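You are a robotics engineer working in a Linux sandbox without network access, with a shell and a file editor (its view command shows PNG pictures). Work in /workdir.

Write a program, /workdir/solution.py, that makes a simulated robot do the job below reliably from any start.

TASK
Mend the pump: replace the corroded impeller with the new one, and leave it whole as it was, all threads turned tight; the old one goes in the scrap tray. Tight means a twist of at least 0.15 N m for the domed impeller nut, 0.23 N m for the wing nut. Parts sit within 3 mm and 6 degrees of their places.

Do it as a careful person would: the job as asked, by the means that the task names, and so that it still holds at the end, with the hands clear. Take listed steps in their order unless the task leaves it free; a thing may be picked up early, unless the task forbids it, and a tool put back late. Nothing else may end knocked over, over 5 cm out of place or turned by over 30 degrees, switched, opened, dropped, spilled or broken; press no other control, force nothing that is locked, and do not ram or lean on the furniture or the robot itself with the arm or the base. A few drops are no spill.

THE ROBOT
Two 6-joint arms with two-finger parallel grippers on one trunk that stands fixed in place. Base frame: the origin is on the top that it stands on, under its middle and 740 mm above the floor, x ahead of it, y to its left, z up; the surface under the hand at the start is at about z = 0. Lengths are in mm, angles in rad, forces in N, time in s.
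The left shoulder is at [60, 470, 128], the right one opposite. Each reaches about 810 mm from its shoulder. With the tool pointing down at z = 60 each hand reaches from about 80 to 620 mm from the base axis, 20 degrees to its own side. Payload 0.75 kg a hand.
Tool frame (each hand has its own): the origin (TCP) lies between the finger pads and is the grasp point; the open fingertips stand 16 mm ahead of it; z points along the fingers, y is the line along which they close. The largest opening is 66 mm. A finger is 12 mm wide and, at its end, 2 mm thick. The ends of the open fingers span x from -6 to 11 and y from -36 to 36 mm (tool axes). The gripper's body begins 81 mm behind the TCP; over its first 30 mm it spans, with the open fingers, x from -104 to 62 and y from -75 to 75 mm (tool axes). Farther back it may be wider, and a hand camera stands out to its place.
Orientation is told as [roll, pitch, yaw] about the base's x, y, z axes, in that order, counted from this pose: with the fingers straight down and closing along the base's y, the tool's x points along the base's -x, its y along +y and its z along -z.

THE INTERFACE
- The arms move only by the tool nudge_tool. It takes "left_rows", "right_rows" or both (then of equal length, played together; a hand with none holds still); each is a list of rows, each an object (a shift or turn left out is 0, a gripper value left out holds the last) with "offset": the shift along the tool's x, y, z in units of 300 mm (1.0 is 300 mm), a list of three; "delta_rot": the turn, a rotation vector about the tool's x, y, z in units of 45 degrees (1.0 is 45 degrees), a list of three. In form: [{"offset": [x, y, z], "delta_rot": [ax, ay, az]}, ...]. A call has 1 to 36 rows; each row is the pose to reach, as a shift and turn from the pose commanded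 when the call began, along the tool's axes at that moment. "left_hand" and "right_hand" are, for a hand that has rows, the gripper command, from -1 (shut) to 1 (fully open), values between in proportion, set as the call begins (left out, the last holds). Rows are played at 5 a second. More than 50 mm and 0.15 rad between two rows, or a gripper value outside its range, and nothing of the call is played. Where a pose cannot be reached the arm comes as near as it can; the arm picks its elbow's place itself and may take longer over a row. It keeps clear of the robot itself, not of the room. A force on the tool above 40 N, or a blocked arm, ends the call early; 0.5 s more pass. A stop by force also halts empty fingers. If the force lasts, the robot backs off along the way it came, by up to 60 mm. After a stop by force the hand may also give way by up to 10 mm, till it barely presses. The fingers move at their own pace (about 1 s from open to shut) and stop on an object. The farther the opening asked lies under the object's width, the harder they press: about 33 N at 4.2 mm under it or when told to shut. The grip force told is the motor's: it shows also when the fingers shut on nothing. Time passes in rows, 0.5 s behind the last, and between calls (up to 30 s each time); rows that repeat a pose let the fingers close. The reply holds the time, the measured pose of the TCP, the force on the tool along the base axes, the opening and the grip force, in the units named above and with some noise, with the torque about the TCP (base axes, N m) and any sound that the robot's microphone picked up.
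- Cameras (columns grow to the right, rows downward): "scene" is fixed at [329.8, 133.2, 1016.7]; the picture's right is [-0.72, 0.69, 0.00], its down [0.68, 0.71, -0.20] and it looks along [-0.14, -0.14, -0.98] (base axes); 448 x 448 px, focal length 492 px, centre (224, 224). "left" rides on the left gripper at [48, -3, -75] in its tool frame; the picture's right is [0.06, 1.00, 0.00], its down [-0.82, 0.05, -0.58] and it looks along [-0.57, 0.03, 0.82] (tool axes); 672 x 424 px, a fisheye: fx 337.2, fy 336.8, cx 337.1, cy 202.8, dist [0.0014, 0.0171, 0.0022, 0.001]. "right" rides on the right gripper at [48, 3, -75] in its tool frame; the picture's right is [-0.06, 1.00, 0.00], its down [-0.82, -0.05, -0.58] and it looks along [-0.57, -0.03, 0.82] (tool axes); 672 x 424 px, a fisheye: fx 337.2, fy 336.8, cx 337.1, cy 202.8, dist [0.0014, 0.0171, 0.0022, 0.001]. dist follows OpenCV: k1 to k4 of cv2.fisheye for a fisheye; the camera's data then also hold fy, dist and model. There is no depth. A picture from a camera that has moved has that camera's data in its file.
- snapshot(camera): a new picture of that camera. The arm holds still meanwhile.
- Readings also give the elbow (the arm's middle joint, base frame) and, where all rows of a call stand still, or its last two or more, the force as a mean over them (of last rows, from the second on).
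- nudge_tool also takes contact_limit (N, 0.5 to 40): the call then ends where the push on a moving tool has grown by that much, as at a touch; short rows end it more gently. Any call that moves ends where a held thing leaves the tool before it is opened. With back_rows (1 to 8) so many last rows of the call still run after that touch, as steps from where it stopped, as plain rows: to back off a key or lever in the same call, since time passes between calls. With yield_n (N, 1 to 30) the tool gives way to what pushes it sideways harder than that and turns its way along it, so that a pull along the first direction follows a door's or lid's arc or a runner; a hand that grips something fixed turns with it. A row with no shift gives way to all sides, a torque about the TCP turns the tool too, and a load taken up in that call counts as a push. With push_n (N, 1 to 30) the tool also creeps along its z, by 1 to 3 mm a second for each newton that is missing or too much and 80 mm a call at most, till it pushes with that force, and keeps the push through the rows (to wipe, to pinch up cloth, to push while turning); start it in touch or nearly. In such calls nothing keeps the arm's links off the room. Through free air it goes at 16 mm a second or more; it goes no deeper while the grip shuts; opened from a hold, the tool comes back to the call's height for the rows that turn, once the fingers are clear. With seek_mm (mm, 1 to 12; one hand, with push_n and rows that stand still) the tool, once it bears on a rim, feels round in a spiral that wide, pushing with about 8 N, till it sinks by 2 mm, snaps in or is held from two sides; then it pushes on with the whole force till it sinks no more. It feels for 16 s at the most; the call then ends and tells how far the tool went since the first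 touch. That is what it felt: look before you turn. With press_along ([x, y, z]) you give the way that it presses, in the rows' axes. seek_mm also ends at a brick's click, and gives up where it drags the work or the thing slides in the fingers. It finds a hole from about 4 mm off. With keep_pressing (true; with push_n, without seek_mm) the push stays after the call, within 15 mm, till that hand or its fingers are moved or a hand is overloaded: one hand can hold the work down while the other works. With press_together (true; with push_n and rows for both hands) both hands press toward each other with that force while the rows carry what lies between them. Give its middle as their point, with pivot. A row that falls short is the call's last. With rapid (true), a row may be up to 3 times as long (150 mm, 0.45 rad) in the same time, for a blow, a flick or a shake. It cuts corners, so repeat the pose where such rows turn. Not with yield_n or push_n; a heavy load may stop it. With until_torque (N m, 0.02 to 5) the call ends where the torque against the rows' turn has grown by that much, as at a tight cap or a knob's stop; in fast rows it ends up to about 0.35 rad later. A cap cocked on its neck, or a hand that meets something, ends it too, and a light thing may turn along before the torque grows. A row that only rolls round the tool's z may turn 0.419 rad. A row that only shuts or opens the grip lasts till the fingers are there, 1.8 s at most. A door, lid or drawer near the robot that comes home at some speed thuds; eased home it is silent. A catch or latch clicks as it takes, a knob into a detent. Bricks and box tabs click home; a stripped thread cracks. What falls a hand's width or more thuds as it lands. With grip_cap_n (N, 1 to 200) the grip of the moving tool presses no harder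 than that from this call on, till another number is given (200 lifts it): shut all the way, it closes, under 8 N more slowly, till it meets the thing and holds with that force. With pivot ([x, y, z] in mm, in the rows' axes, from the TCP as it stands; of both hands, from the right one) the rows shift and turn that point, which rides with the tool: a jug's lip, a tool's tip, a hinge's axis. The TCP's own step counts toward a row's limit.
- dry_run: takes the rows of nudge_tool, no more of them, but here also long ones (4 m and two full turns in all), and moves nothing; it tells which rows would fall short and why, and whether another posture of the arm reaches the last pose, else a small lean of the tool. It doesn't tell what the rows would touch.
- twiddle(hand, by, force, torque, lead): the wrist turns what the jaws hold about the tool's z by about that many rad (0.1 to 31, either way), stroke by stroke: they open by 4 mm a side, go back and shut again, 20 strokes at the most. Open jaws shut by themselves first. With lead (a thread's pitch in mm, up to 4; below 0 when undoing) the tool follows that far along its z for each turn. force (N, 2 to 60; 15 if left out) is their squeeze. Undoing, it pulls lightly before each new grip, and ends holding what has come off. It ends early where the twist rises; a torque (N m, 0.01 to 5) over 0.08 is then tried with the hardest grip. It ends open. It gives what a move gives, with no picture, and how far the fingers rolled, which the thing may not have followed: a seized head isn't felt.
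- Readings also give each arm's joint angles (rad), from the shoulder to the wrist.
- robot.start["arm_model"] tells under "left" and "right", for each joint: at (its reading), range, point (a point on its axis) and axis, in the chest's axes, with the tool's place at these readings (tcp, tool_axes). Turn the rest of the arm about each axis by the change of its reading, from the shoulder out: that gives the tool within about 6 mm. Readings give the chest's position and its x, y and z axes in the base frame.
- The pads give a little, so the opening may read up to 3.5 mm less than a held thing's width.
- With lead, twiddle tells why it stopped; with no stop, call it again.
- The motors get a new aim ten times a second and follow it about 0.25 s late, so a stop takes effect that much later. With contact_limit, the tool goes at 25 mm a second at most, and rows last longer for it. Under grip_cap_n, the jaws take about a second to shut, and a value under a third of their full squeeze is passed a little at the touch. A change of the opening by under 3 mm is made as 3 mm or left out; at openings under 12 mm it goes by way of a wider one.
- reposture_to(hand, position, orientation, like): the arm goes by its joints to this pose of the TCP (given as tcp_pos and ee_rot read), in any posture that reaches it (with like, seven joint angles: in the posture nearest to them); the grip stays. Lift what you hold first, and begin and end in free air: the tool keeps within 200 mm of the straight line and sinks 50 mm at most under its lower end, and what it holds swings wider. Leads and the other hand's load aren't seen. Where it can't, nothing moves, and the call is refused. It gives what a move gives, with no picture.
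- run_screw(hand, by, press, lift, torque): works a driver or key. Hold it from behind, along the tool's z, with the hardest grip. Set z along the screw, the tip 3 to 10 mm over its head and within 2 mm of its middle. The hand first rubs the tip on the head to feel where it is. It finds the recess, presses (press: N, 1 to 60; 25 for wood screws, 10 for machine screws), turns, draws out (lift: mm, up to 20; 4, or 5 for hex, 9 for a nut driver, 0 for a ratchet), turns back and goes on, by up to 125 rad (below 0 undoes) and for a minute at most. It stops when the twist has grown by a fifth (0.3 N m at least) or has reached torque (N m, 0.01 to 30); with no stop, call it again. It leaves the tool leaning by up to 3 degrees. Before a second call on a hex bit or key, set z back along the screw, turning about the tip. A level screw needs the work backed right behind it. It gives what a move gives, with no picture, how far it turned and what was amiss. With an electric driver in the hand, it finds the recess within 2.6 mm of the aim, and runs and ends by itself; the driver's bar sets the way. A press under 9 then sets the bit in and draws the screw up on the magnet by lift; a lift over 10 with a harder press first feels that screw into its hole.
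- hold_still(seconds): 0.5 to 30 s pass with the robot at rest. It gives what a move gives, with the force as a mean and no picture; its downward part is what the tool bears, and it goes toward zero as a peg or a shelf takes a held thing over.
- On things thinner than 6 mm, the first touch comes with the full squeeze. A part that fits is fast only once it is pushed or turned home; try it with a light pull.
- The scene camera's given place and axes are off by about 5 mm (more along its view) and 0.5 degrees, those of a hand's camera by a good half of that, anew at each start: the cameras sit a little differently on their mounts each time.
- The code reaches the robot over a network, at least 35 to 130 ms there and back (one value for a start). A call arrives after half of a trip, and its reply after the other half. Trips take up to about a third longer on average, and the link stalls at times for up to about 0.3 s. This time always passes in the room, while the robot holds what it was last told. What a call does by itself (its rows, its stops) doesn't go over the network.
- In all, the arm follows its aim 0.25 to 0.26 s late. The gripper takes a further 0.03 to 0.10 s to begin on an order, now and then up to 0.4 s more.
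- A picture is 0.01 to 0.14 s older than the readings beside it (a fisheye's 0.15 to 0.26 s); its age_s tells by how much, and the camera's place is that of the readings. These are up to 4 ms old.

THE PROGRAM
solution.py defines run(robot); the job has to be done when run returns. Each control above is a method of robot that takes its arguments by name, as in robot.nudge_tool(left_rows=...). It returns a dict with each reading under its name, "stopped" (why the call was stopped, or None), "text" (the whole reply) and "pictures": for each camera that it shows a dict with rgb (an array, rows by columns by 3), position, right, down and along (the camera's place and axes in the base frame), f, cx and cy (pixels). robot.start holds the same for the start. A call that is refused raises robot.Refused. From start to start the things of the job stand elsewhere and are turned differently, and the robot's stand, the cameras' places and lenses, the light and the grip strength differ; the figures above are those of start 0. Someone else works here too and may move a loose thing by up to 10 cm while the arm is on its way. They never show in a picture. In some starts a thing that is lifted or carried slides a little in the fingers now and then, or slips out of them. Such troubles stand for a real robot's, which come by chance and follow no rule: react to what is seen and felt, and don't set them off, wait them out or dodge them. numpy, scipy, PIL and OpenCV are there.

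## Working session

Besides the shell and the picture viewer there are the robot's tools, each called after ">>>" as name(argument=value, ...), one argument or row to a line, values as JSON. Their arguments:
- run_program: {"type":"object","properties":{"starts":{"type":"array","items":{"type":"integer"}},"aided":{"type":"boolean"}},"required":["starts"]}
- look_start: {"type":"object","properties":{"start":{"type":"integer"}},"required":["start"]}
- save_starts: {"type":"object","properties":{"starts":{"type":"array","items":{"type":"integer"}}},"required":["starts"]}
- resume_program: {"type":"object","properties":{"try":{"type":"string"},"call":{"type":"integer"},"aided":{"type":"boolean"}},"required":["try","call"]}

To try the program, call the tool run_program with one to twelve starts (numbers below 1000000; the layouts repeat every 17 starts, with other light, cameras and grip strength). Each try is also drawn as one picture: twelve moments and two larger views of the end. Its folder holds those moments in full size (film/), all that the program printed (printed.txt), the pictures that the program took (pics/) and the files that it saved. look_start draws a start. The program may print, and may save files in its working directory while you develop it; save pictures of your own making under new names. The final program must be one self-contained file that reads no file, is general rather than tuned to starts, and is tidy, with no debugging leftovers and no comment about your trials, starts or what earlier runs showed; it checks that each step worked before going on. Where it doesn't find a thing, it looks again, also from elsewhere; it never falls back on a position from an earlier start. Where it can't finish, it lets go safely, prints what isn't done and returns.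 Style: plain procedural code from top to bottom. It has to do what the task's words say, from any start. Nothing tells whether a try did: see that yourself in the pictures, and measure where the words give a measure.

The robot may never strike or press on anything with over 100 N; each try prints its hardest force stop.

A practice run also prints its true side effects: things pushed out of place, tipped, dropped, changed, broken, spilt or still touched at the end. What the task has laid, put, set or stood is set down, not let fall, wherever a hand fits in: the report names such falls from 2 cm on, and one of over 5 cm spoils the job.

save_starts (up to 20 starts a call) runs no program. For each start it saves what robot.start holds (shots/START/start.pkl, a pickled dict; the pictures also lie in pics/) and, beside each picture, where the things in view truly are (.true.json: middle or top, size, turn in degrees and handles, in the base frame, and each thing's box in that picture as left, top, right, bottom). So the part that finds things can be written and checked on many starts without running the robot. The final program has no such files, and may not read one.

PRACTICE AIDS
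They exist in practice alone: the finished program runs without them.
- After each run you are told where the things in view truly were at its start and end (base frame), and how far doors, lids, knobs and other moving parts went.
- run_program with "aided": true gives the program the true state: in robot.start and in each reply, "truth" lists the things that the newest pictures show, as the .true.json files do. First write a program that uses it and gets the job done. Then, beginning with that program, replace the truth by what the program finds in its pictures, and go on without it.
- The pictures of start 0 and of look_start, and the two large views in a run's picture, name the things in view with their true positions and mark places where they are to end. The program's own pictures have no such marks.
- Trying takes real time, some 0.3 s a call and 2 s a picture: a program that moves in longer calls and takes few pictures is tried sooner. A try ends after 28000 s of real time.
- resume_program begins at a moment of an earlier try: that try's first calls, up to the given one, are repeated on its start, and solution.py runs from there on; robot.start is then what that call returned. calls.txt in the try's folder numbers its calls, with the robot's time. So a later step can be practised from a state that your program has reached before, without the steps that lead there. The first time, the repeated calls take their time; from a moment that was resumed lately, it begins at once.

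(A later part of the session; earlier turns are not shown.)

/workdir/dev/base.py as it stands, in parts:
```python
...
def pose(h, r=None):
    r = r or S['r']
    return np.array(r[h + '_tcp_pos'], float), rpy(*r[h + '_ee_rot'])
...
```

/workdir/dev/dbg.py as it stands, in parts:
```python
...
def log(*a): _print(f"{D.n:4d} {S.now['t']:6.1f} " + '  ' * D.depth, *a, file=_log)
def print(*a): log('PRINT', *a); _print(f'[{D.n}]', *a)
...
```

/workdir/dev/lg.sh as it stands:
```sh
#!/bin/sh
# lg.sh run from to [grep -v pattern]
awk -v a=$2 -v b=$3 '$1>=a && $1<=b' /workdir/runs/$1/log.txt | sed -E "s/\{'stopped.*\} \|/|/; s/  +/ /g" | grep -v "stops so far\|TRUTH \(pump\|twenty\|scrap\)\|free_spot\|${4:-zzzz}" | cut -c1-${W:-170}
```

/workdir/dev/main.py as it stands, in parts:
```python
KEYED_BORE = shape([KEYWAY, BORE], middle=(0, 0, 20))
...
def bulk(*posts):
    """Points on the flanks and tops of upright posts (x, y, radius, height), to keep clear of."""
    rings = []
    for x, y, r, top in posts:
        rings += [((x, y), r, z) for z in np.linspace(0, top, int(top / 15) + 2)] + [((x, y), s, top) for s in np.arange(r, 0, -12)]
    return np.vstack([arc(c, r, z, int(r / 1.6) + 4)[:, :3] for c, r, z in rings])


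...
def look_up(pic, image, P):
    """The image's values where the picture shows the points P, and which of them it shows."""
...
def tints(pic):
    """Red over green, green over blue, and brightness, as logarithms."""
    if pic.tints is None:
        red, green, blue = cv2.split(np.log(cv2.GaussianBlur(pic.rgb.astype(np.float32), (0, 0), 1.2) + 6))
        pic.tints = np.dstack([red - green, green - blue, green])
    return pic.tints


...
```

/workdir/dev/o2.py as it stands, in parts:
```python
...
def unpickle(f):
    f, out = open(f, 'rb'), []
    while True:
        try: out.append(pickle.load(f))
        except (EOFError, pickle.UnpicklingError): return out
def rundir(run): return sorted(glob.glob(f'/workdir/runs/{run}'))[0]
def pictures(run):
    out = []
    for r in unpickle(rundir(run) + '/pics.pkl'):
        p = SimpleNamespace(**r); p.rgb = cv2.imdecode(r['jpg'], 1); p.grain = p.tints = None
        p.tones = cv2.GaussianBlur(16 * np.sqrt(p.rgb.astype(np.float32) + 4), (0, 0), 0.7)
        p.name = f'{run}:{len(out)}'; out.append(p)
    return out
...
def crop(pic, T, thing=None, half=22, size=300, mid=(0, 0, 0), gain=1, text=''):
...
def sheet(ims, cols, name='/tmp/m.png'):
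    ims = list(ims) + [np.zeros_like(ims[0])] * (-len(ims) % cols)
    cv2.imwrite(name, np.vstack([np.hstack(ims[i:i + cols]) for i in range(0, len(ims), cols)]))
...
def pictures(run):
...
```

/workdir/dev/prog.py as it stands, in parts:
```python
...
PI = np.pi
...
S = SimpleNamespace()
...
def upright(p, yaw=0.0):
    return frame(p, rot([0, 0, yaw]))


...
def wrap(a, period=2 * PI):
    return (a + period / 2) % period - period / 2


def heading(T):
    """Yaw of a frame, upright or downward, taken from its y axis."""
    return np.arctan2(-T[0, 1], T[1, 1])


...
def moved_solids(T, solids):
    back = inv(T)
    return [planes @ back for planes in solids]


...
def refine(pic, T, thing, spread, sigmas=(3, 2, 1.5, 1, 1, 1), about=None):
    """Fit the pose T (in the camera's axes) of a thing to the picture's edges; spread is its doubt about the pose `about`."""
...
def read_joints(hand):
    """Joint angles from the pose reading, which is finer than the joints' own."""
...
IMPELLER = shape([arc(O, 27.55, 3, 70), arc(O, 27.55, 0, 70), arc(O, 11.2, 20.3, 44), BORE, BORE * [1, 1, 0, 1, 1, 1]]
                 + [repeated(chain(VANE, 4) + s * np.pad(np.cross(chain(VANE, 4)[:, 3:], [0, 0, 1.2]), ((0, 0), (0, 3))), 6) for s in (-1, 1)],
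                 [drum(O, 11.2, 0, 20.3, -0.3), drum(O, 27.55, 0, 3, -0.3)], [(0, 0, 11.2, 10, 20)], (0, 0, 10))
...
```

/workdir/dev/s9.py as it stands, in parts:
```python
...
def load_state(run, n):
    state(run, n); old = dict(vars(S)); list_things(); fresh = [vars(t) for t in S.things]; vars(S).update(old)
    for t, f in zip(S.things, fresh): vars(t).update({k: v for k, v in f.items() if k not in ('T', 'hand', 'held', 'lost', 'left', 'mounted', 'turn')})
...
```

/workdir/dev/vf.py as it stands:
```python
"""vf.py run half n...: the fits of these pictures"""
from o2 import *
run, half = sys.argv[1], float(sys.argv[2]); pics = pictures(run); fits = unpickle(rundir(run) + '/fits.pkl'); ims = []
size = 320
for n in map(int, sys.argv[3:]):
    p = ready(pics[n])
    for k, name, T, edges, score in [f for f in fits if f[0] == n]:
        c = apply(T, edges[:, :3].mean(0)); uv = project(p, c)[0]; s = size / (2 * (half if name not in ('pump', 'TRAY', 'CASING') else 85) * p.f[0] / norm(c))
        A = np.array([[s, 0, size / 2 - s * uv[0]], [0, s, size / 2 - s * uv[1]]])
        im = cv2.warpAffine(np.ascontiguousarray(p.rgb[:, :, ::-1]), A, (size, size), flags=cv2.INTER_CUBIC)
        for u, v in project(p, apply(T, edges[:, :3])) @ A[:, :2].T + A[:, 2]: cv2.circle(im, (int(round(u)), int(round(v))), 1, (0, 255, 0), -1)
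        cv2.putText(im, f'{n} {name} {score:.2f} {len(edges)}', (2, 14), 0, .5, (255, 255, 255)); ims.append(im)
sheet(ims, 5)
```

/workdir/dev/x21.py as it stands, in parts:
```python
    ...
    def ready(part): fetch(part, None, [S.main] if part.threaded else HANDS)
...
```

View /tmp/m.png

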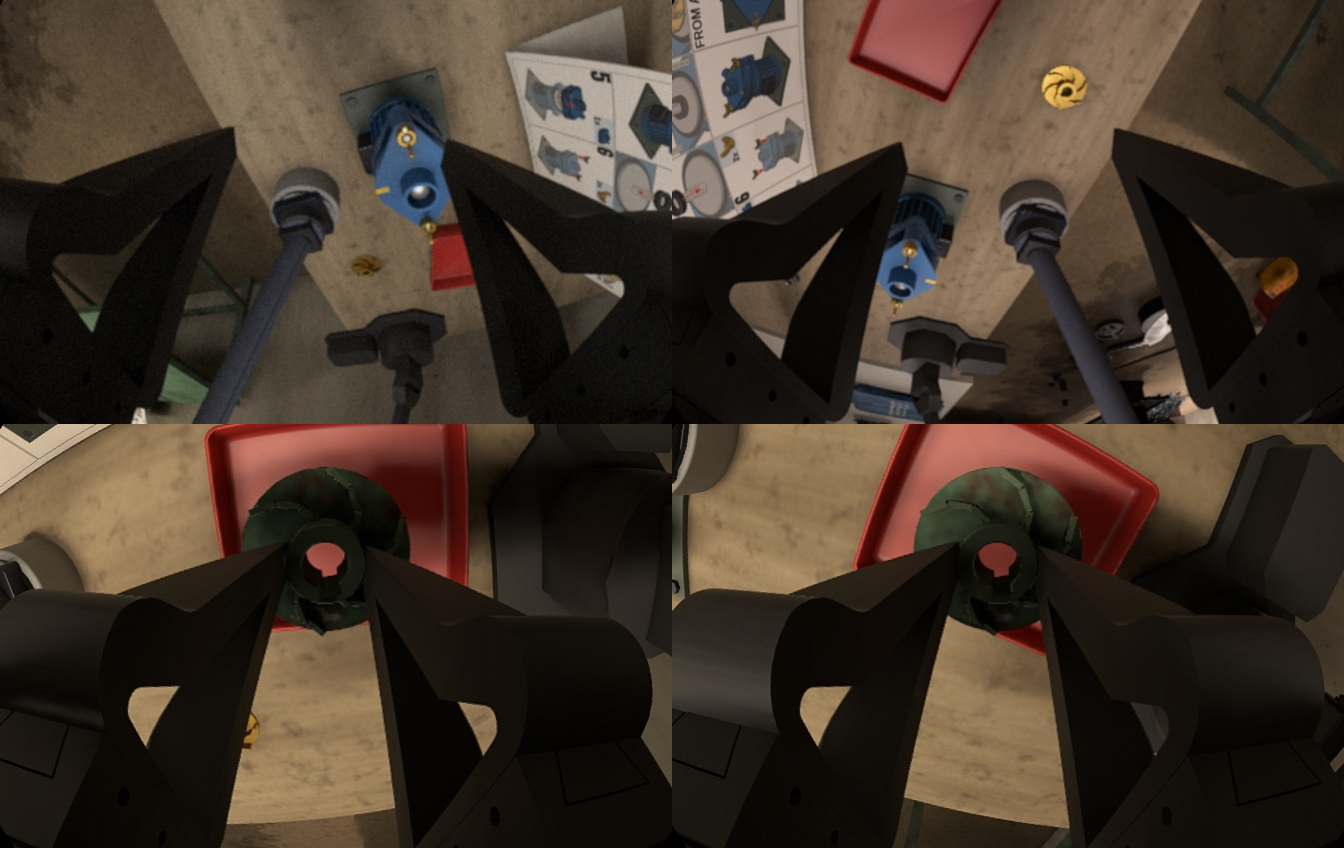

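```bash
cd /workdir/dev; cat > /tmp/v2.py <<'E'
import sys; sys.path.insert(0,'/workdir/dev')
from s9 import *
b=pictures('033_start16'); load_state('033_start16',336)
for n in (292,297,302,307):
    p=ready(b[n]); held=S.old.held
    print(n,len(p.blocks), S.wood[p.hand])
    p.blocks=p.blocks+moved_solids(inv(p.mount)@held, IMPELLER.solids)
    P=bulk((*S.tray.T[:2,3],45,4)); v,sh=look_up(p,tints(p)-S.wood[p.hand],P)
    print(sh.sum(), v[sh][:,0].round(2), v[sh][:,1].round(2))
E
python /tmp/v2.py; python vf.py 033_start3 30 7 9 18 27 29 34
```

```text
292 4 [0.19 0.32 4.78]
56 [ 0.3   1.1   1.21  1.24  1.22  1.01  0.5   0.46  0.42  0.39  0.35  0.34  0.33  0.33  0.36  0.05  0.4   1.08  1.21  1.24  1.22  1.01  0.5   0.45  0.41  0.39  0.35  0.34
  0.33  0.32  0.35  0.05  0.4   1.08  1.21  1.24  1.22  1.01  0.5   0.45  0.41  0.39  0.35  0.34  0.33  0.32  0.35  0.05  0.89  1.21  1.02  0.5   0.47  0.5   0.46 -0.08] [-0.   -0.05  0.01 -0.01 -0.06 -0.07 -0.16 -0.17 -0.18 -0.18 -0.18 -0.18 -0.18 -0.18 -0.18 -0.03 -0.09 -0.06  0.01 -0.01 -0.04 -0.06 -0.16 -0.17 -0.18 -0.18 -0.18 -0.18
 -0.18 -0.18 -0.18 -0.03 -0.09 -0.06  0.01 -0.01 -0.04 -0.06 -0.16 -0.17 -0.18 -0.18 -0.18 -0.18 -0.18 -0.18 -0.18 -0.03  0.03 -0.03 -0.05 -0.16 -0.17 -0.17 -0.17  0.  ]
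297 4 [0.19 0.32 4.78]
50 [-0.19  1.25  1.06  0.66  0.5   0.38  0.35  0.34  0.32  0.31  0.32  0.31  0.32  0.33 -0.18 -0.19  1.27  1.09  0.66  0.5   0.37  0.35  0.34  0.32  0.31  0.33  0.31  0.32
  0.33 -0.07 -0.19  1.27  1.09  0.66  0.5   0.37  0.35  0.34  0.32  0.31  0.33  0.31  0.32  0.33 -0.07  0.36  0.39  0.37  0.31  0.12] [ 0.01 -0.05 -0.07 -0.15 -0.17 -0.18 -0.17 -0.18 -0.18 -0.18 -0.17 -0.17 -0.17 -0.17 -0.02  0.01 -0.07 -0.05 -0.15 -0.17 -0.18 -0.17 -0.18 -0.18 -0.18 -0.18 -0.18 -0.17
 -0.17 -0.05  0.01 -0.07 -0.05 -0.15 -0.17 -0.18 -0.17 -0.18 -0.18 -0.18 -0.18 -0.18 -0.17 -0.17 -0.05 -0.11 -0.17 -0.17 -0.17 -0.09]
302 4 [0.19 0.32 4.78]
47 [0.31 0.88 0.63 0.51 0.37 0.34 0.32 0.31 0.32 0.34 0.32 0.32 0.33 0.24 0.55 0.91 0.64 0.51 0.37 0.34 0.32 0.31 0.32 0.34 0.32 0.32 0.33 0.29 0.55 0.91 0.64 0.51 0.37
 0.34 0.32 0.31 0.32 0.34 0.32 0.32 0.33 0.29 0.09 0.26 0.3  0.28 0.16] [ 0.01 -0.11 -0.15 -0.17 -0.18 -0.18 -0.17 -0.18 -0.18 -0.17 -0.18 -0.18 -0.17 -0.15  0.02 -0.1  -0.15 -0.17 -0.18 -0.18 -0.18 -0.18 -0.18 -0.17 -0.18 -0.18 -0.17 -0.17
  0.02 -0.1  -0.15 -0.17 -0.18 -0.18 -0.18 -0.18 -0.18 -0.17 -0.18 -0.18 -0.17 -0.17  0.01 -0.13 -0.16 -0.16 -0.09]
307 4 [0.19 0.32 4.78]
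47 [ 0.95  1.04  0.66  0.55  0.4   0.36  0.33  0.32  0.32  0.33  0.32  0.32  0.33 -0.2   1.07  1.07  0.67  0.55  0.4   0.36  0.33  0.32  0.32  0.33  0.32  0.33  0.33 -0.11
  1.07  1.07  0.67  0.55  0.4   0.36  0.33  0.32  0.32  0.33  0.32  0.33  0.33 -0.11  0.1   0.28  0.31  0.12 -0.02] [ 0.01 -0.08 -0.16 -0.16 -0.18 -0.18 -0.18 -0.17 -0.17 -0.17 -0.17 -0.18 -0.18 -0.02  0.   -0.07 -0.16 -0.17 -0.18 -0.18 -0.18 -0.17 -0.17 -0.17 -0.17 -0.18 -0.18 -0.04
  0.   -0.07 -0.16 -0.17 -0.18 -0.18 -0.18 -0.17 -0.17 -0.17 -0.17 -0.18 -0.18 -0.04 -0.01 -0.12 -0.17 -0.09 -0.05]
```

View /tmp/m.png

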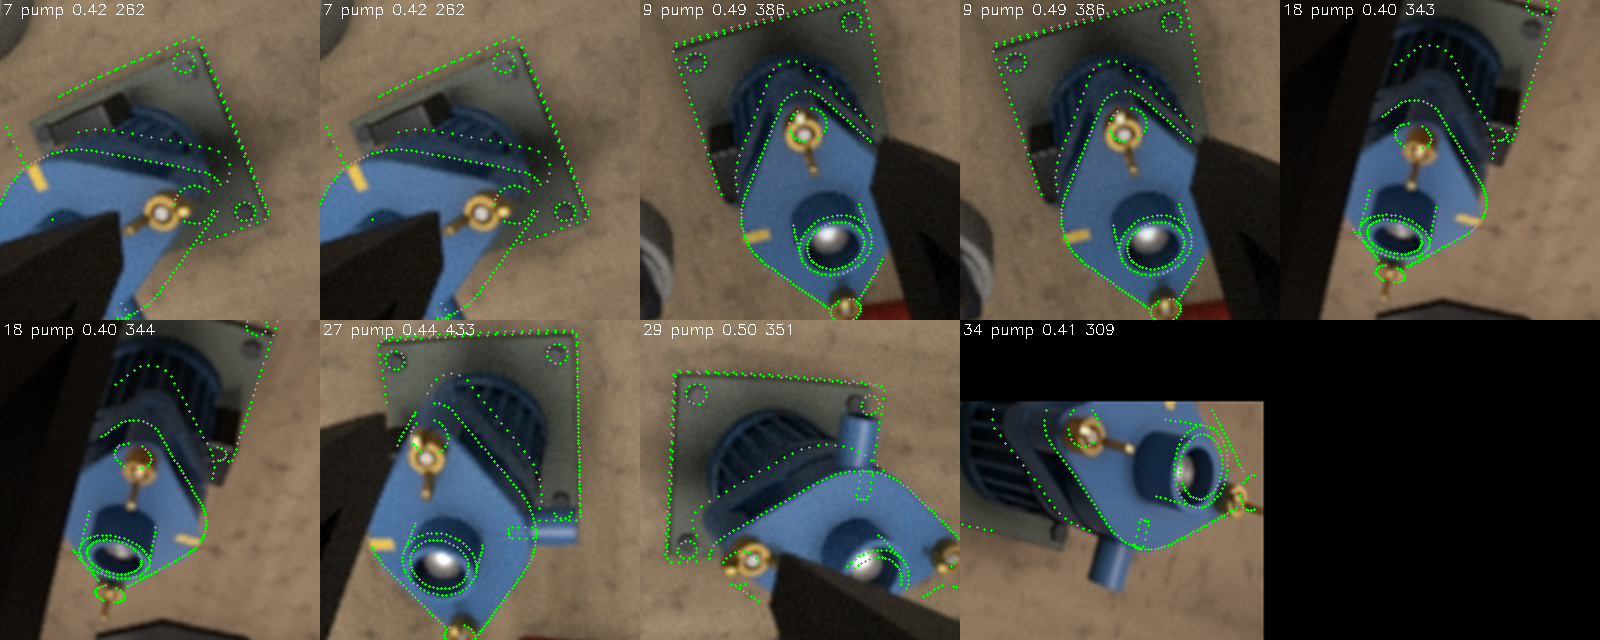

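```bash
cd /workdir/dev; W=200 ./lg.sh 033_start9 20 32 'TRUTH wing\|TRUTH blue\|fit WING\|TRUTH shaft'; cat > /tmp/v3.py <<'E'
import sys; sys.path.insert(0,'/workdir/dev')
from s9 import *
R={n:(name,a,r) for n,name,a,r in unpickle(rundir('033_start9')+'/replies.pkl')}
load_state('033_start9',435)
arm=S.arms['right']; print(arm.lead.T*1000)
for a,b in ((406,413),(419,425),(439,445)):
    last=None
    for n in range(a,b):
        name,args,r=R[n]
        if 'right_tcp_pos' not in r: continue
        S.now=r; q=read_joints('right')
        rows=args.get('right_rows',[])
        print(n,name,len(rows), (np.array(rows[-1].get('offset',[0,0,0]))*300).round(2) if rows else '', (np.array(rows[-1].get('delta_rot',[0,0,0]))*785).round(1) if rows else '', 'dq', ((q-last)*1000).round(1) if last is not None else '', r['right_tcp_pos'])
        last=q
E
python /tmp/v3.py
```

```text
 21 54.3 - travel right [ 309.9 -399.5 320. ] yaw -0.0 lean 0.0 => None | r [ 309.9 -399.7 318.5] yaw -0.0 lean 1.2 q6 0.26 F [-2.1, -0.2, -1.1] T [-0.01, 0.07, 0.01] w 65.9 g 0.0
 21 54.3 fit pump pic7 score 0.52 n 299 [148.4 -48.5 10.3] yaw 89.8 lean 2.3 off 
 21 54.3 fit pump pic9 score 0.36 n 445 [151.8 -32.3 8.6] yaw 89.9 lean 2.3 off 
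 21 54.3 fit pump pic11 score 0.77 n 170 [148.3 -58.8 -8.6] yaw 89.8 lean 1.4 off 
 21 54.3 fit pump pic16 score 0.72 n 395 [136.3 -75.9 -1. ] yaw 90.1 lean 1.3 off 
 21 54.3 fit pump pic18 score 0.75 n 443 [140.8 -75.3 -1.1] yaw 89.9 lean 0.5 off 
 21 54.3 fit pump pic20 score 0.79 n 255 [140. -72.6 -1.2] yaw 90.2 lean 0.7 off 
 21 54.3 fit pump pic18 score 0.76 n 444 [140.8 -74.9 -1.4] yaw 89.9 lean 0.5 off 
 21 54.3 fit pump pic16 score 0.72 n 395 [136.4 -75.3 -1.3] yaw 90.1 lean 1.2 off [-0.1 2.9 -0. 0.7 0.2 0.2]
 21 54.3 fit pump pic20 score 0.79 n 255 [140.2 -72.6 -0.6] yaw 90.0 lean 0.7 off [ 0.2 -0.4 -0.5 0.1 0.3 0. ]
 21 54.3 fit pump pic11 score 0.77 n 169 [148. -58.9 -9. ] yaw 89.6 lean 1.4 off 
 21 54.3 fit pump pic7 score 0.72 n 336 [147.5 -59.4 -11.4] yaw 89.3 lean 1.6 off [-0.6 -0.2 -1.9 0.2 -0.1 -0.3]
 21 54.3 fit pump pic9 score 0.64 n 451 [148.2 -59.6 -10.8] yaw 89.2 lean 1.6 off [-0.2 0.2 -0.2 -0.3 0.1 -0.2]
 21 54.3 fit TRAY pic3 score 0.62 n 215 [101. 172. -1.9] yaw 59.2 lean 0.7 off 
 21 54.3 fit TRAY pic5 score 0.47 n 97 [135.4 170.6 -0.8] yaw 149.4 lean 0.6 off 
 21 54.3 fit TRAY pic7 score 0.68 n 160 [118.6 166.1 0.3] yaw 59.5 lean 1.7 off 
 21 54.3 fit TRAY pic9 score 0.53 n 216 [118.4 168.3 3.1] yaw 59.3 lean 0.2 off 
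 21 54.3 fit TRAY pic11 score 0.57 n 161 [119.7 164.3 -2.3] yaw 59.4 lean 0.7 off 
 21 54.3 fit TRAY pic16 score 0.57 n 157 [118.5 159.7 0.8] yaw 59.7 lean 0.1 off 
 21 54.3 fit TRAY pic18 score 0.59 n 188 [119.7 164.6 -3.6] yaw 60.0 lean 1.1 off 
 21 54.3 fit TRAY pic20 score 0.63 n 87 [118.7 160.1 -0.3] yaw 59.8 lean 0.3 off 
 21 54.3 - find scrap tray [9] => True 
 21 54.3 fit IMPELLER pic7 score 0.36 n 142 [ -82.1 -228.9 24.9] yaw 37.5 lean 0.7 off 
 21 54.3 fit IMPELLER pic7 score 0.58 n 177 [299.6 -4.1 4.5] yaw 34.7 lean 0.3 off 
 21 54.3 fit IMPELLER pic9 score 0.59 n 155 [300.2 -2.2 4.7] yaw 34.7 lean 0.3 off 
 21 54.3 fit IMPELLER pic16 score 0.57 n 137 [299.8 -9.7 2.9] yaw 35.8 lean 0.2 off 
 21 54.3 - find new impeller [9] => True 
 21 54.3 > inspect new impeller
 22 54.3 TRUTH new impeller (245.0, -76.0, 10.0, 157.0, 0)
 22 69.6 - travel right [299.6 -31.9 65.4] yaw 90.0 lean 28.6 42 => None | r [296.2 -28.8 66. ] yaw 91.1 lean 28.1 q6 -0.90 F [0.6, -0.4, 1.1] T [0.02, 0.02, 0.02] w 41.9 g 0.1
 23 69.6 fit IMPELLER pic23 score 0.02 n 288 [305.2 1.3 10.8] yaw 36.1 lean 0.0 off [ 7.7 1.3 6.3 -0. -0. 1.4]
 23 69.6 fit IMPELLER pic23 score 0.05 n 151 [297.9 2.1 32.9] yaw 0.2 lean 0.1 off 
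 23 69.6 - see_loose pic23 new impeller => False 
 23 69.6 > hunt new impeller
 24 74.1 - travel right [308.7 -32.7 225. ] yaw 107.8 lean 0.0 66 => None | r [309.3 -32.6 223.9] yaw 108.1 lean 0.7 q6 -0.84 F [-3.0, -4.0, -1.5] T [0.04, 0.01, -0.06] w 65.9 g 0.1
 25 74.1 fit IMPELLER pic25 score 0.72 n 271 [249.6 -80. 0.3] yaw 33.4 lean 0.3 off 
 25 74.1 - find new impeller [pic25] [] [299.6 -4.1 14.5] 200 => True 
 25 74.1 > inspect new impeller
 26 78.2 - travel right [ 263.6 -104.1 61.2] yaw 120.0 lean 28.6 42 => None | r [ 263. -104.7 62. ] yaw 119.6 lean 28.6 q6 -1.62 F [0.4, 1.3, 1.8] T [0.0, 0.05, -0.02] w 41.9 g 0.0
 27 78.2 fit IMPELLER pic27 score 0.56 n 310 [247.2 -79.5 1.2] yaw 39.6 lean 0.7 off [-1.7 1.9 0.9 -0.5 0.4 6.1]
 27 78.2 fit IMPELLER pic27 score 0.56 n 310 [247.2 -79.5 1.2] yaw 39.5 lean 0.7 off 
 27 78.2 fit IMPELLER pic27 score 0.57 n 309 [247.1 -79.3 1. ] yaw 39.2 lean 1.1 off 
 27 78.2 fit IMPELLER pic27 score 0.56 n 310 [247.2 -79.5 1.2] yaw 39.6 lean 0.9 off 
 27 78.2 fit IMPELLER pic27 score 0.56 n 312 [247.1 -79.5 1.1] yaw 39.6 lean 0.8 off 
 27 78.2 fit IMPELLER pic27 score 0.56 n 310 [247.2 -79.6 1.2] yaw 39.6 lean 0.9 off 
 27 78.2 - keyed_side pic27 [247.2 -79.5 1.2] yaw 39.6 lean 0.7 => [247.2 -79.5 1.2] yaw -80.4 lean 0.7 
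 27 78.2 - see_loose pic27 new impeller => True 
 27 78.2 ======== step 1 lay_aside wing nut cpu 19
 27 78.2 > unscrew wing nut
 28 84.8 - travel right [145.7 -14.9 191. ] yaw 113.7 lean 0.0 42 => None | r [146.5 -17.2 186.8] yaw 113.5 lean 0.8 q6 -0.60 F [-0.2, -3.4, -2.0] T [0.03, -0.01, 0.04] w 41.9 g 0.0
 29 84.8 fit pump pic29 score 0.73 n 149 [144.9 -72. 1.8] yaw 90.1 lean 0.2 off [ 1. 1.2 1.8 -0.2 0. 0.2]
 29 84.8 - sweep wing nut -1.56 => -1.56 
 31 94.4 - travel right [146.3 -13. 174. ] yaw -89.5 lean 0.0 => None | r [145.7 -10.8 173.3] yaw -89.5 lean 0.3 q6 2.95 F [0.0, 1.2, 0.9] T [-0.04, 0.0, 0.02] w 41.9 g 0.1
 32 94.4 fit pump pic32 score 0.71 n 369 [146.7 -70.6 0.6] yaw 90.5 lean 0.4 off [ 1.3 0.1 0.6 -0.2 0.4 0.3]
[[-1.99 -8.5  -3.78 10.27  3.72 -3.69]
 [ 3.8   9.62  9.09  2.18  1.9   5.71]]
406 nudge_tool 5 [ 0.46 -4.75 33.06] [ 3.7  0.8 -4.1] dq  [178.6, -200.2, 47.6]
408 nudge_tool 5 [-1.09  2.89 15.76] [  2.   -0.3 -17.7] dq [  2.9  38.4  19.3  -1.3 -60.9  -4.8] [178.6, -198.8, 31.7]
409 nudge_tool 2 [ 0.69  2.19 -0.01] [-11.    3.5   8.4] dq [8.9 3.4 1.4 8.  1.3 0.8] [174.6, -198.3, 30.4]
410 nudge_tool 2 [-2.4  -3.49 -6.06] [ 20.1 -23.  -13.4] dq [ -0.9  -6.    0.2 -22.9   0.7  -4.1] [178.2, -199.5, 32.1]
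411 nudge_tool 2 [-0.26  1.19 -0.  ] [-6.  -1.3  5.1] dq [ 0.5 -3.  -0.4  4.2 -3.   1.8] [177.9, -198.2, 33.1]
412 nudge_tool 2 [2.82 0.49 5.86] [-4.6 24.3  0.4] dq [0.3 8.7 1.  2.8 6.9 1.5] [176.4, -200.4, 30.3]
420 nudge_tool 2 [2.43 0.92 2.91] [ 3.  -5.9 -7.1] dq  [143.4, -72.5, 172.9]
421 nudge_tool 2 [ 1.76 -0.57 -0.01] [2.8 8.8 0.7] dq [3.  1.2 3.6 3.6 1.6 2.4] [141.3, -73.2, 171.4]
422 nudge_tool 2 [-2.46  0.51 -0.01] [ -2.5 -12.3  -1.1] dq [ 0.5 -0.9  1.5 -4.5 -0.7  1.1] [141.9, -73.6, 171.3]
423 nudge_tool 2 [-0.48  0.33 -0.  ] [-1.6 -2.4 -0.2] dq [-0.8 -0.5  2.6 -5.3 -9.3 -0.1] [143.5, -72.7, 170.7]
424 nudge_tool 2 [ 1.33  0.24 -0.01] [-1.2  6.7  0.7] dq [ 0.8  0.7 -0.9  2.6  8.2  0.4] [142.4, -73.9, 170.7]
440 nudge_tool 5 [-0.23  1.28 15.25] [ 0.7  3.3 -7.7] dq  [167.1, -274.6, 21.8]
441 nudge_tool 2 [-0.5   1.31 -0.01] [-6.5 -2.5  6.7] dq [-1.1  5.2  1.7 12.1 -3.8 -4.7] [165.6, -274.3, 20.3]
442 nudge_tool 2 [-1.89 -1.06 -4.63] [  8.  -19.5  -3.8] dq [  1.2 -13.4  -1.   -1.7   1.8   2.4] [166.3, -273.0, 23.5]
443 nudge_tool 2 [2.44 0.07 5.  ] [-3.1 22.6 -1.6] dq [  2.3  11.5   0.6 -10.6   2.5   9.8] [166.2, -275.2, 20.8]
444 nudge_tool 2 [-0.72  0.12 -0.  ] [-0.6 -3.6  1.4] dq [ 0.7  1.6  0.2 -0.6  0.1  1.2] [166.0, -275.4, 20.4]
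```

```bash
cd /workdir/dev; for r in 032_start1 032_start2 033_start14 033_start16 033_start9; do python - $r <<'E'
import re,sys,numpy as np
L=open(f'/workdir/runs/{sys.argv[1]}/log.txt').read()
m=np.array([[float(x) for x in s.split()] for s in re.findall(r'miss \[([^\]]*)\]',L)])
lat=np.hypot(m[:,0],m[:,1]); print(sys.argv[1],len(m),'lat>0.7:',(lat>.7).sum(),'>1.2:',(lat>1.2).sum(),'max',lat.max().round(1),'z max',abs(m[:,2]).max())
E
done
cat > /tmp/v4.py <<'E'
import sys; sys.path.insert(0,'/workdir/dev')
from s9 import *
ims=[]
for run in ('033_start9','032_start1','032_start2','033_start14','033_start16','026_start6'):
    pics=pictures(run); fits=unpickle(rundir(run)+'/fits.pkl'); load_state(run,100)
    R=unpickle(rundir(run)+'/replies.pkl'); truth=None; tr={}
    for n,name,a,r in R:
        for t in r.get('truth',[]):
            if t['name']=='new impeller': truth=t
        tr[n]=truth
    seen=set()
    for n,name,T,edges,score in fits:
        if name!='IMPELLER' or n in seen or score<0.4 or n not in pics: continue
        p=pics[n]; W=p.pose@T; t=tr[n]
        if t is None or norm(W[:2,3]-t['centre'][:2])>15 or abs(W[2,3]+10-t['centre'][2])>8 or norm(T[:3,3])>200: continue
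        seen.add(n); ready(p)
        if len(seen)>6: break
        k0=round(wrap(np.radians(t['yaw'])-heading(W))/(PI/3))
        poses=[T@upright([0,0,0],(k0+k)*PI/3) for k in range(6)]
        sc=np.array([refine(p,P,KEYED_BORE,[0.2]*3+[0.005]*3,(1,1)).score for P in poses])
        print(run,n,f'd {norm(T[:3,3]):.0f}',sc, 'OK' if sc.argmax()==0 else 'WRONG')
        if len(seen)<=3: ims.append(crop(p,poses[0],KEYED_BORE,16,260,(0,0,20)))
sheet(ims,6)
E
python /tmp/v4.py
```

```text
032_start1 37 lat>0.7: 10 >1.2: 5 max 1.4 z max 1.5
032_start2 62 lat>0.7: 20 >1.2: 5 max 2.5 z max 3.3
033_start14 43 lat>0.7: 10 >1.2: 2 max 1.7 z max 2.3
033_start16 16 lat>0.7: 5 >1.2: 0 max 1.1 z max 1.8
033_start9 60 lat>0.7: 18 >1.2: 4 max 2.0 z max 2.6
033_start9 27 d 152 [0.4  0.37 0.42 0.31 0.32 0.26] WRONG
033_start9 303 d 167 [0.92 0.56 0.56 0.55 0.54 0.47] OK
033_start9 305 d 133 [0.88 0.57 0.51 0.51 0.52 0.44] OK
033_start9 309 d 118 [0.7  0.35 0.38 0.37 0.43 0.3 ] OK
033_start9 313 d 117 [0.74 0.4  0.48 0.42 0.48 0.44] OK
033_start9 315 d 117 [0.81 0.42 0.41 0.4  0.45 0.43] OK
032_start1 23 d 154 [0.63 0.28 0.24 0.33 0.35 0.27] OK
032_start1 305 d 166 [0.51 0.23 0.24 0.23 0.25 0.26] OK
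032_start1 307 d 132 [0.64 0.33 0.24 0.26 0.24 0.26] OK
032_start1 310 d 116 [0.64 0.31 0.19 0.21 0.19 0.23] OK
032_start1 314 d 115 [0.61 0.34 0.35 0.3  0.33 0.32] OK
032_start1 316 d 116 [0.61 0.3  0.31 0.29 0.31 0.34] OK
032_start2 23 d 157 [0.73 0.39 0.3  0.27 0.41 0.31] OK
032_start2 322 d 162 [0.52 0.35 0.32 0.33 0.24 0.33] OK
032_start2 324 d 131 [0.64 0.25 0.34 0.24 0.4  0.31] OK
032_start2 331 d 112 [0.45 0.29 0.29 0.24 0.23 0.24] OK
032_start2 334 d 112 [0.67 0.32 0.34 0.25 0.31 0.29] OK
032_start2 336 d 112 [0.52 0.28 0.28 0.26 0.27 0.21] OK
033_start14 23 d 153 [0.54 0.35 0.32 0.38 0.27 0.35] OK
033_start14 100 d 141 [0.8  0.   0.   0.   0.4  0.26] OK
033_start14 315 d 165 [0.8  0.45 0.39 0.42 0.43 0.37] OK
033_start14 317 d 137 [0.26 0.15 0.16 0.2  0.17 0.28] WRONG
033_start14 322 d 120 [0.54 0.26 0.26 0.2  0.24 0.23] OK
033_start14 325 d 121 [0.77 0.34 0.41 0.42 0.32 0.38] OK
033_start16 23 d 155 [0.68 0.3  0.32 0.27 0.31 0.21] OK
026_start6 23 d 155 [0.55 0.32 0.34 0.34 0.23 0.23] OK
026_start6 321 d 165 [0.81 0.43 0.41 0.42 0.38 0.44] OK
026_start6 323 d 127 [0.69 0.4  0.42 0.37 0.39 0.39] OK
026_start6 326 d 109 [0.83 0.48 0.45 0.53 0.47 0.45] OK
026_start6 330 d 110 [0.8  0.43 0.34 0.45 0.4  0.37] OK
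026_start6 332 d 109 [0.8  0.42 0.34 0.46 0.37 0.35] OK
```

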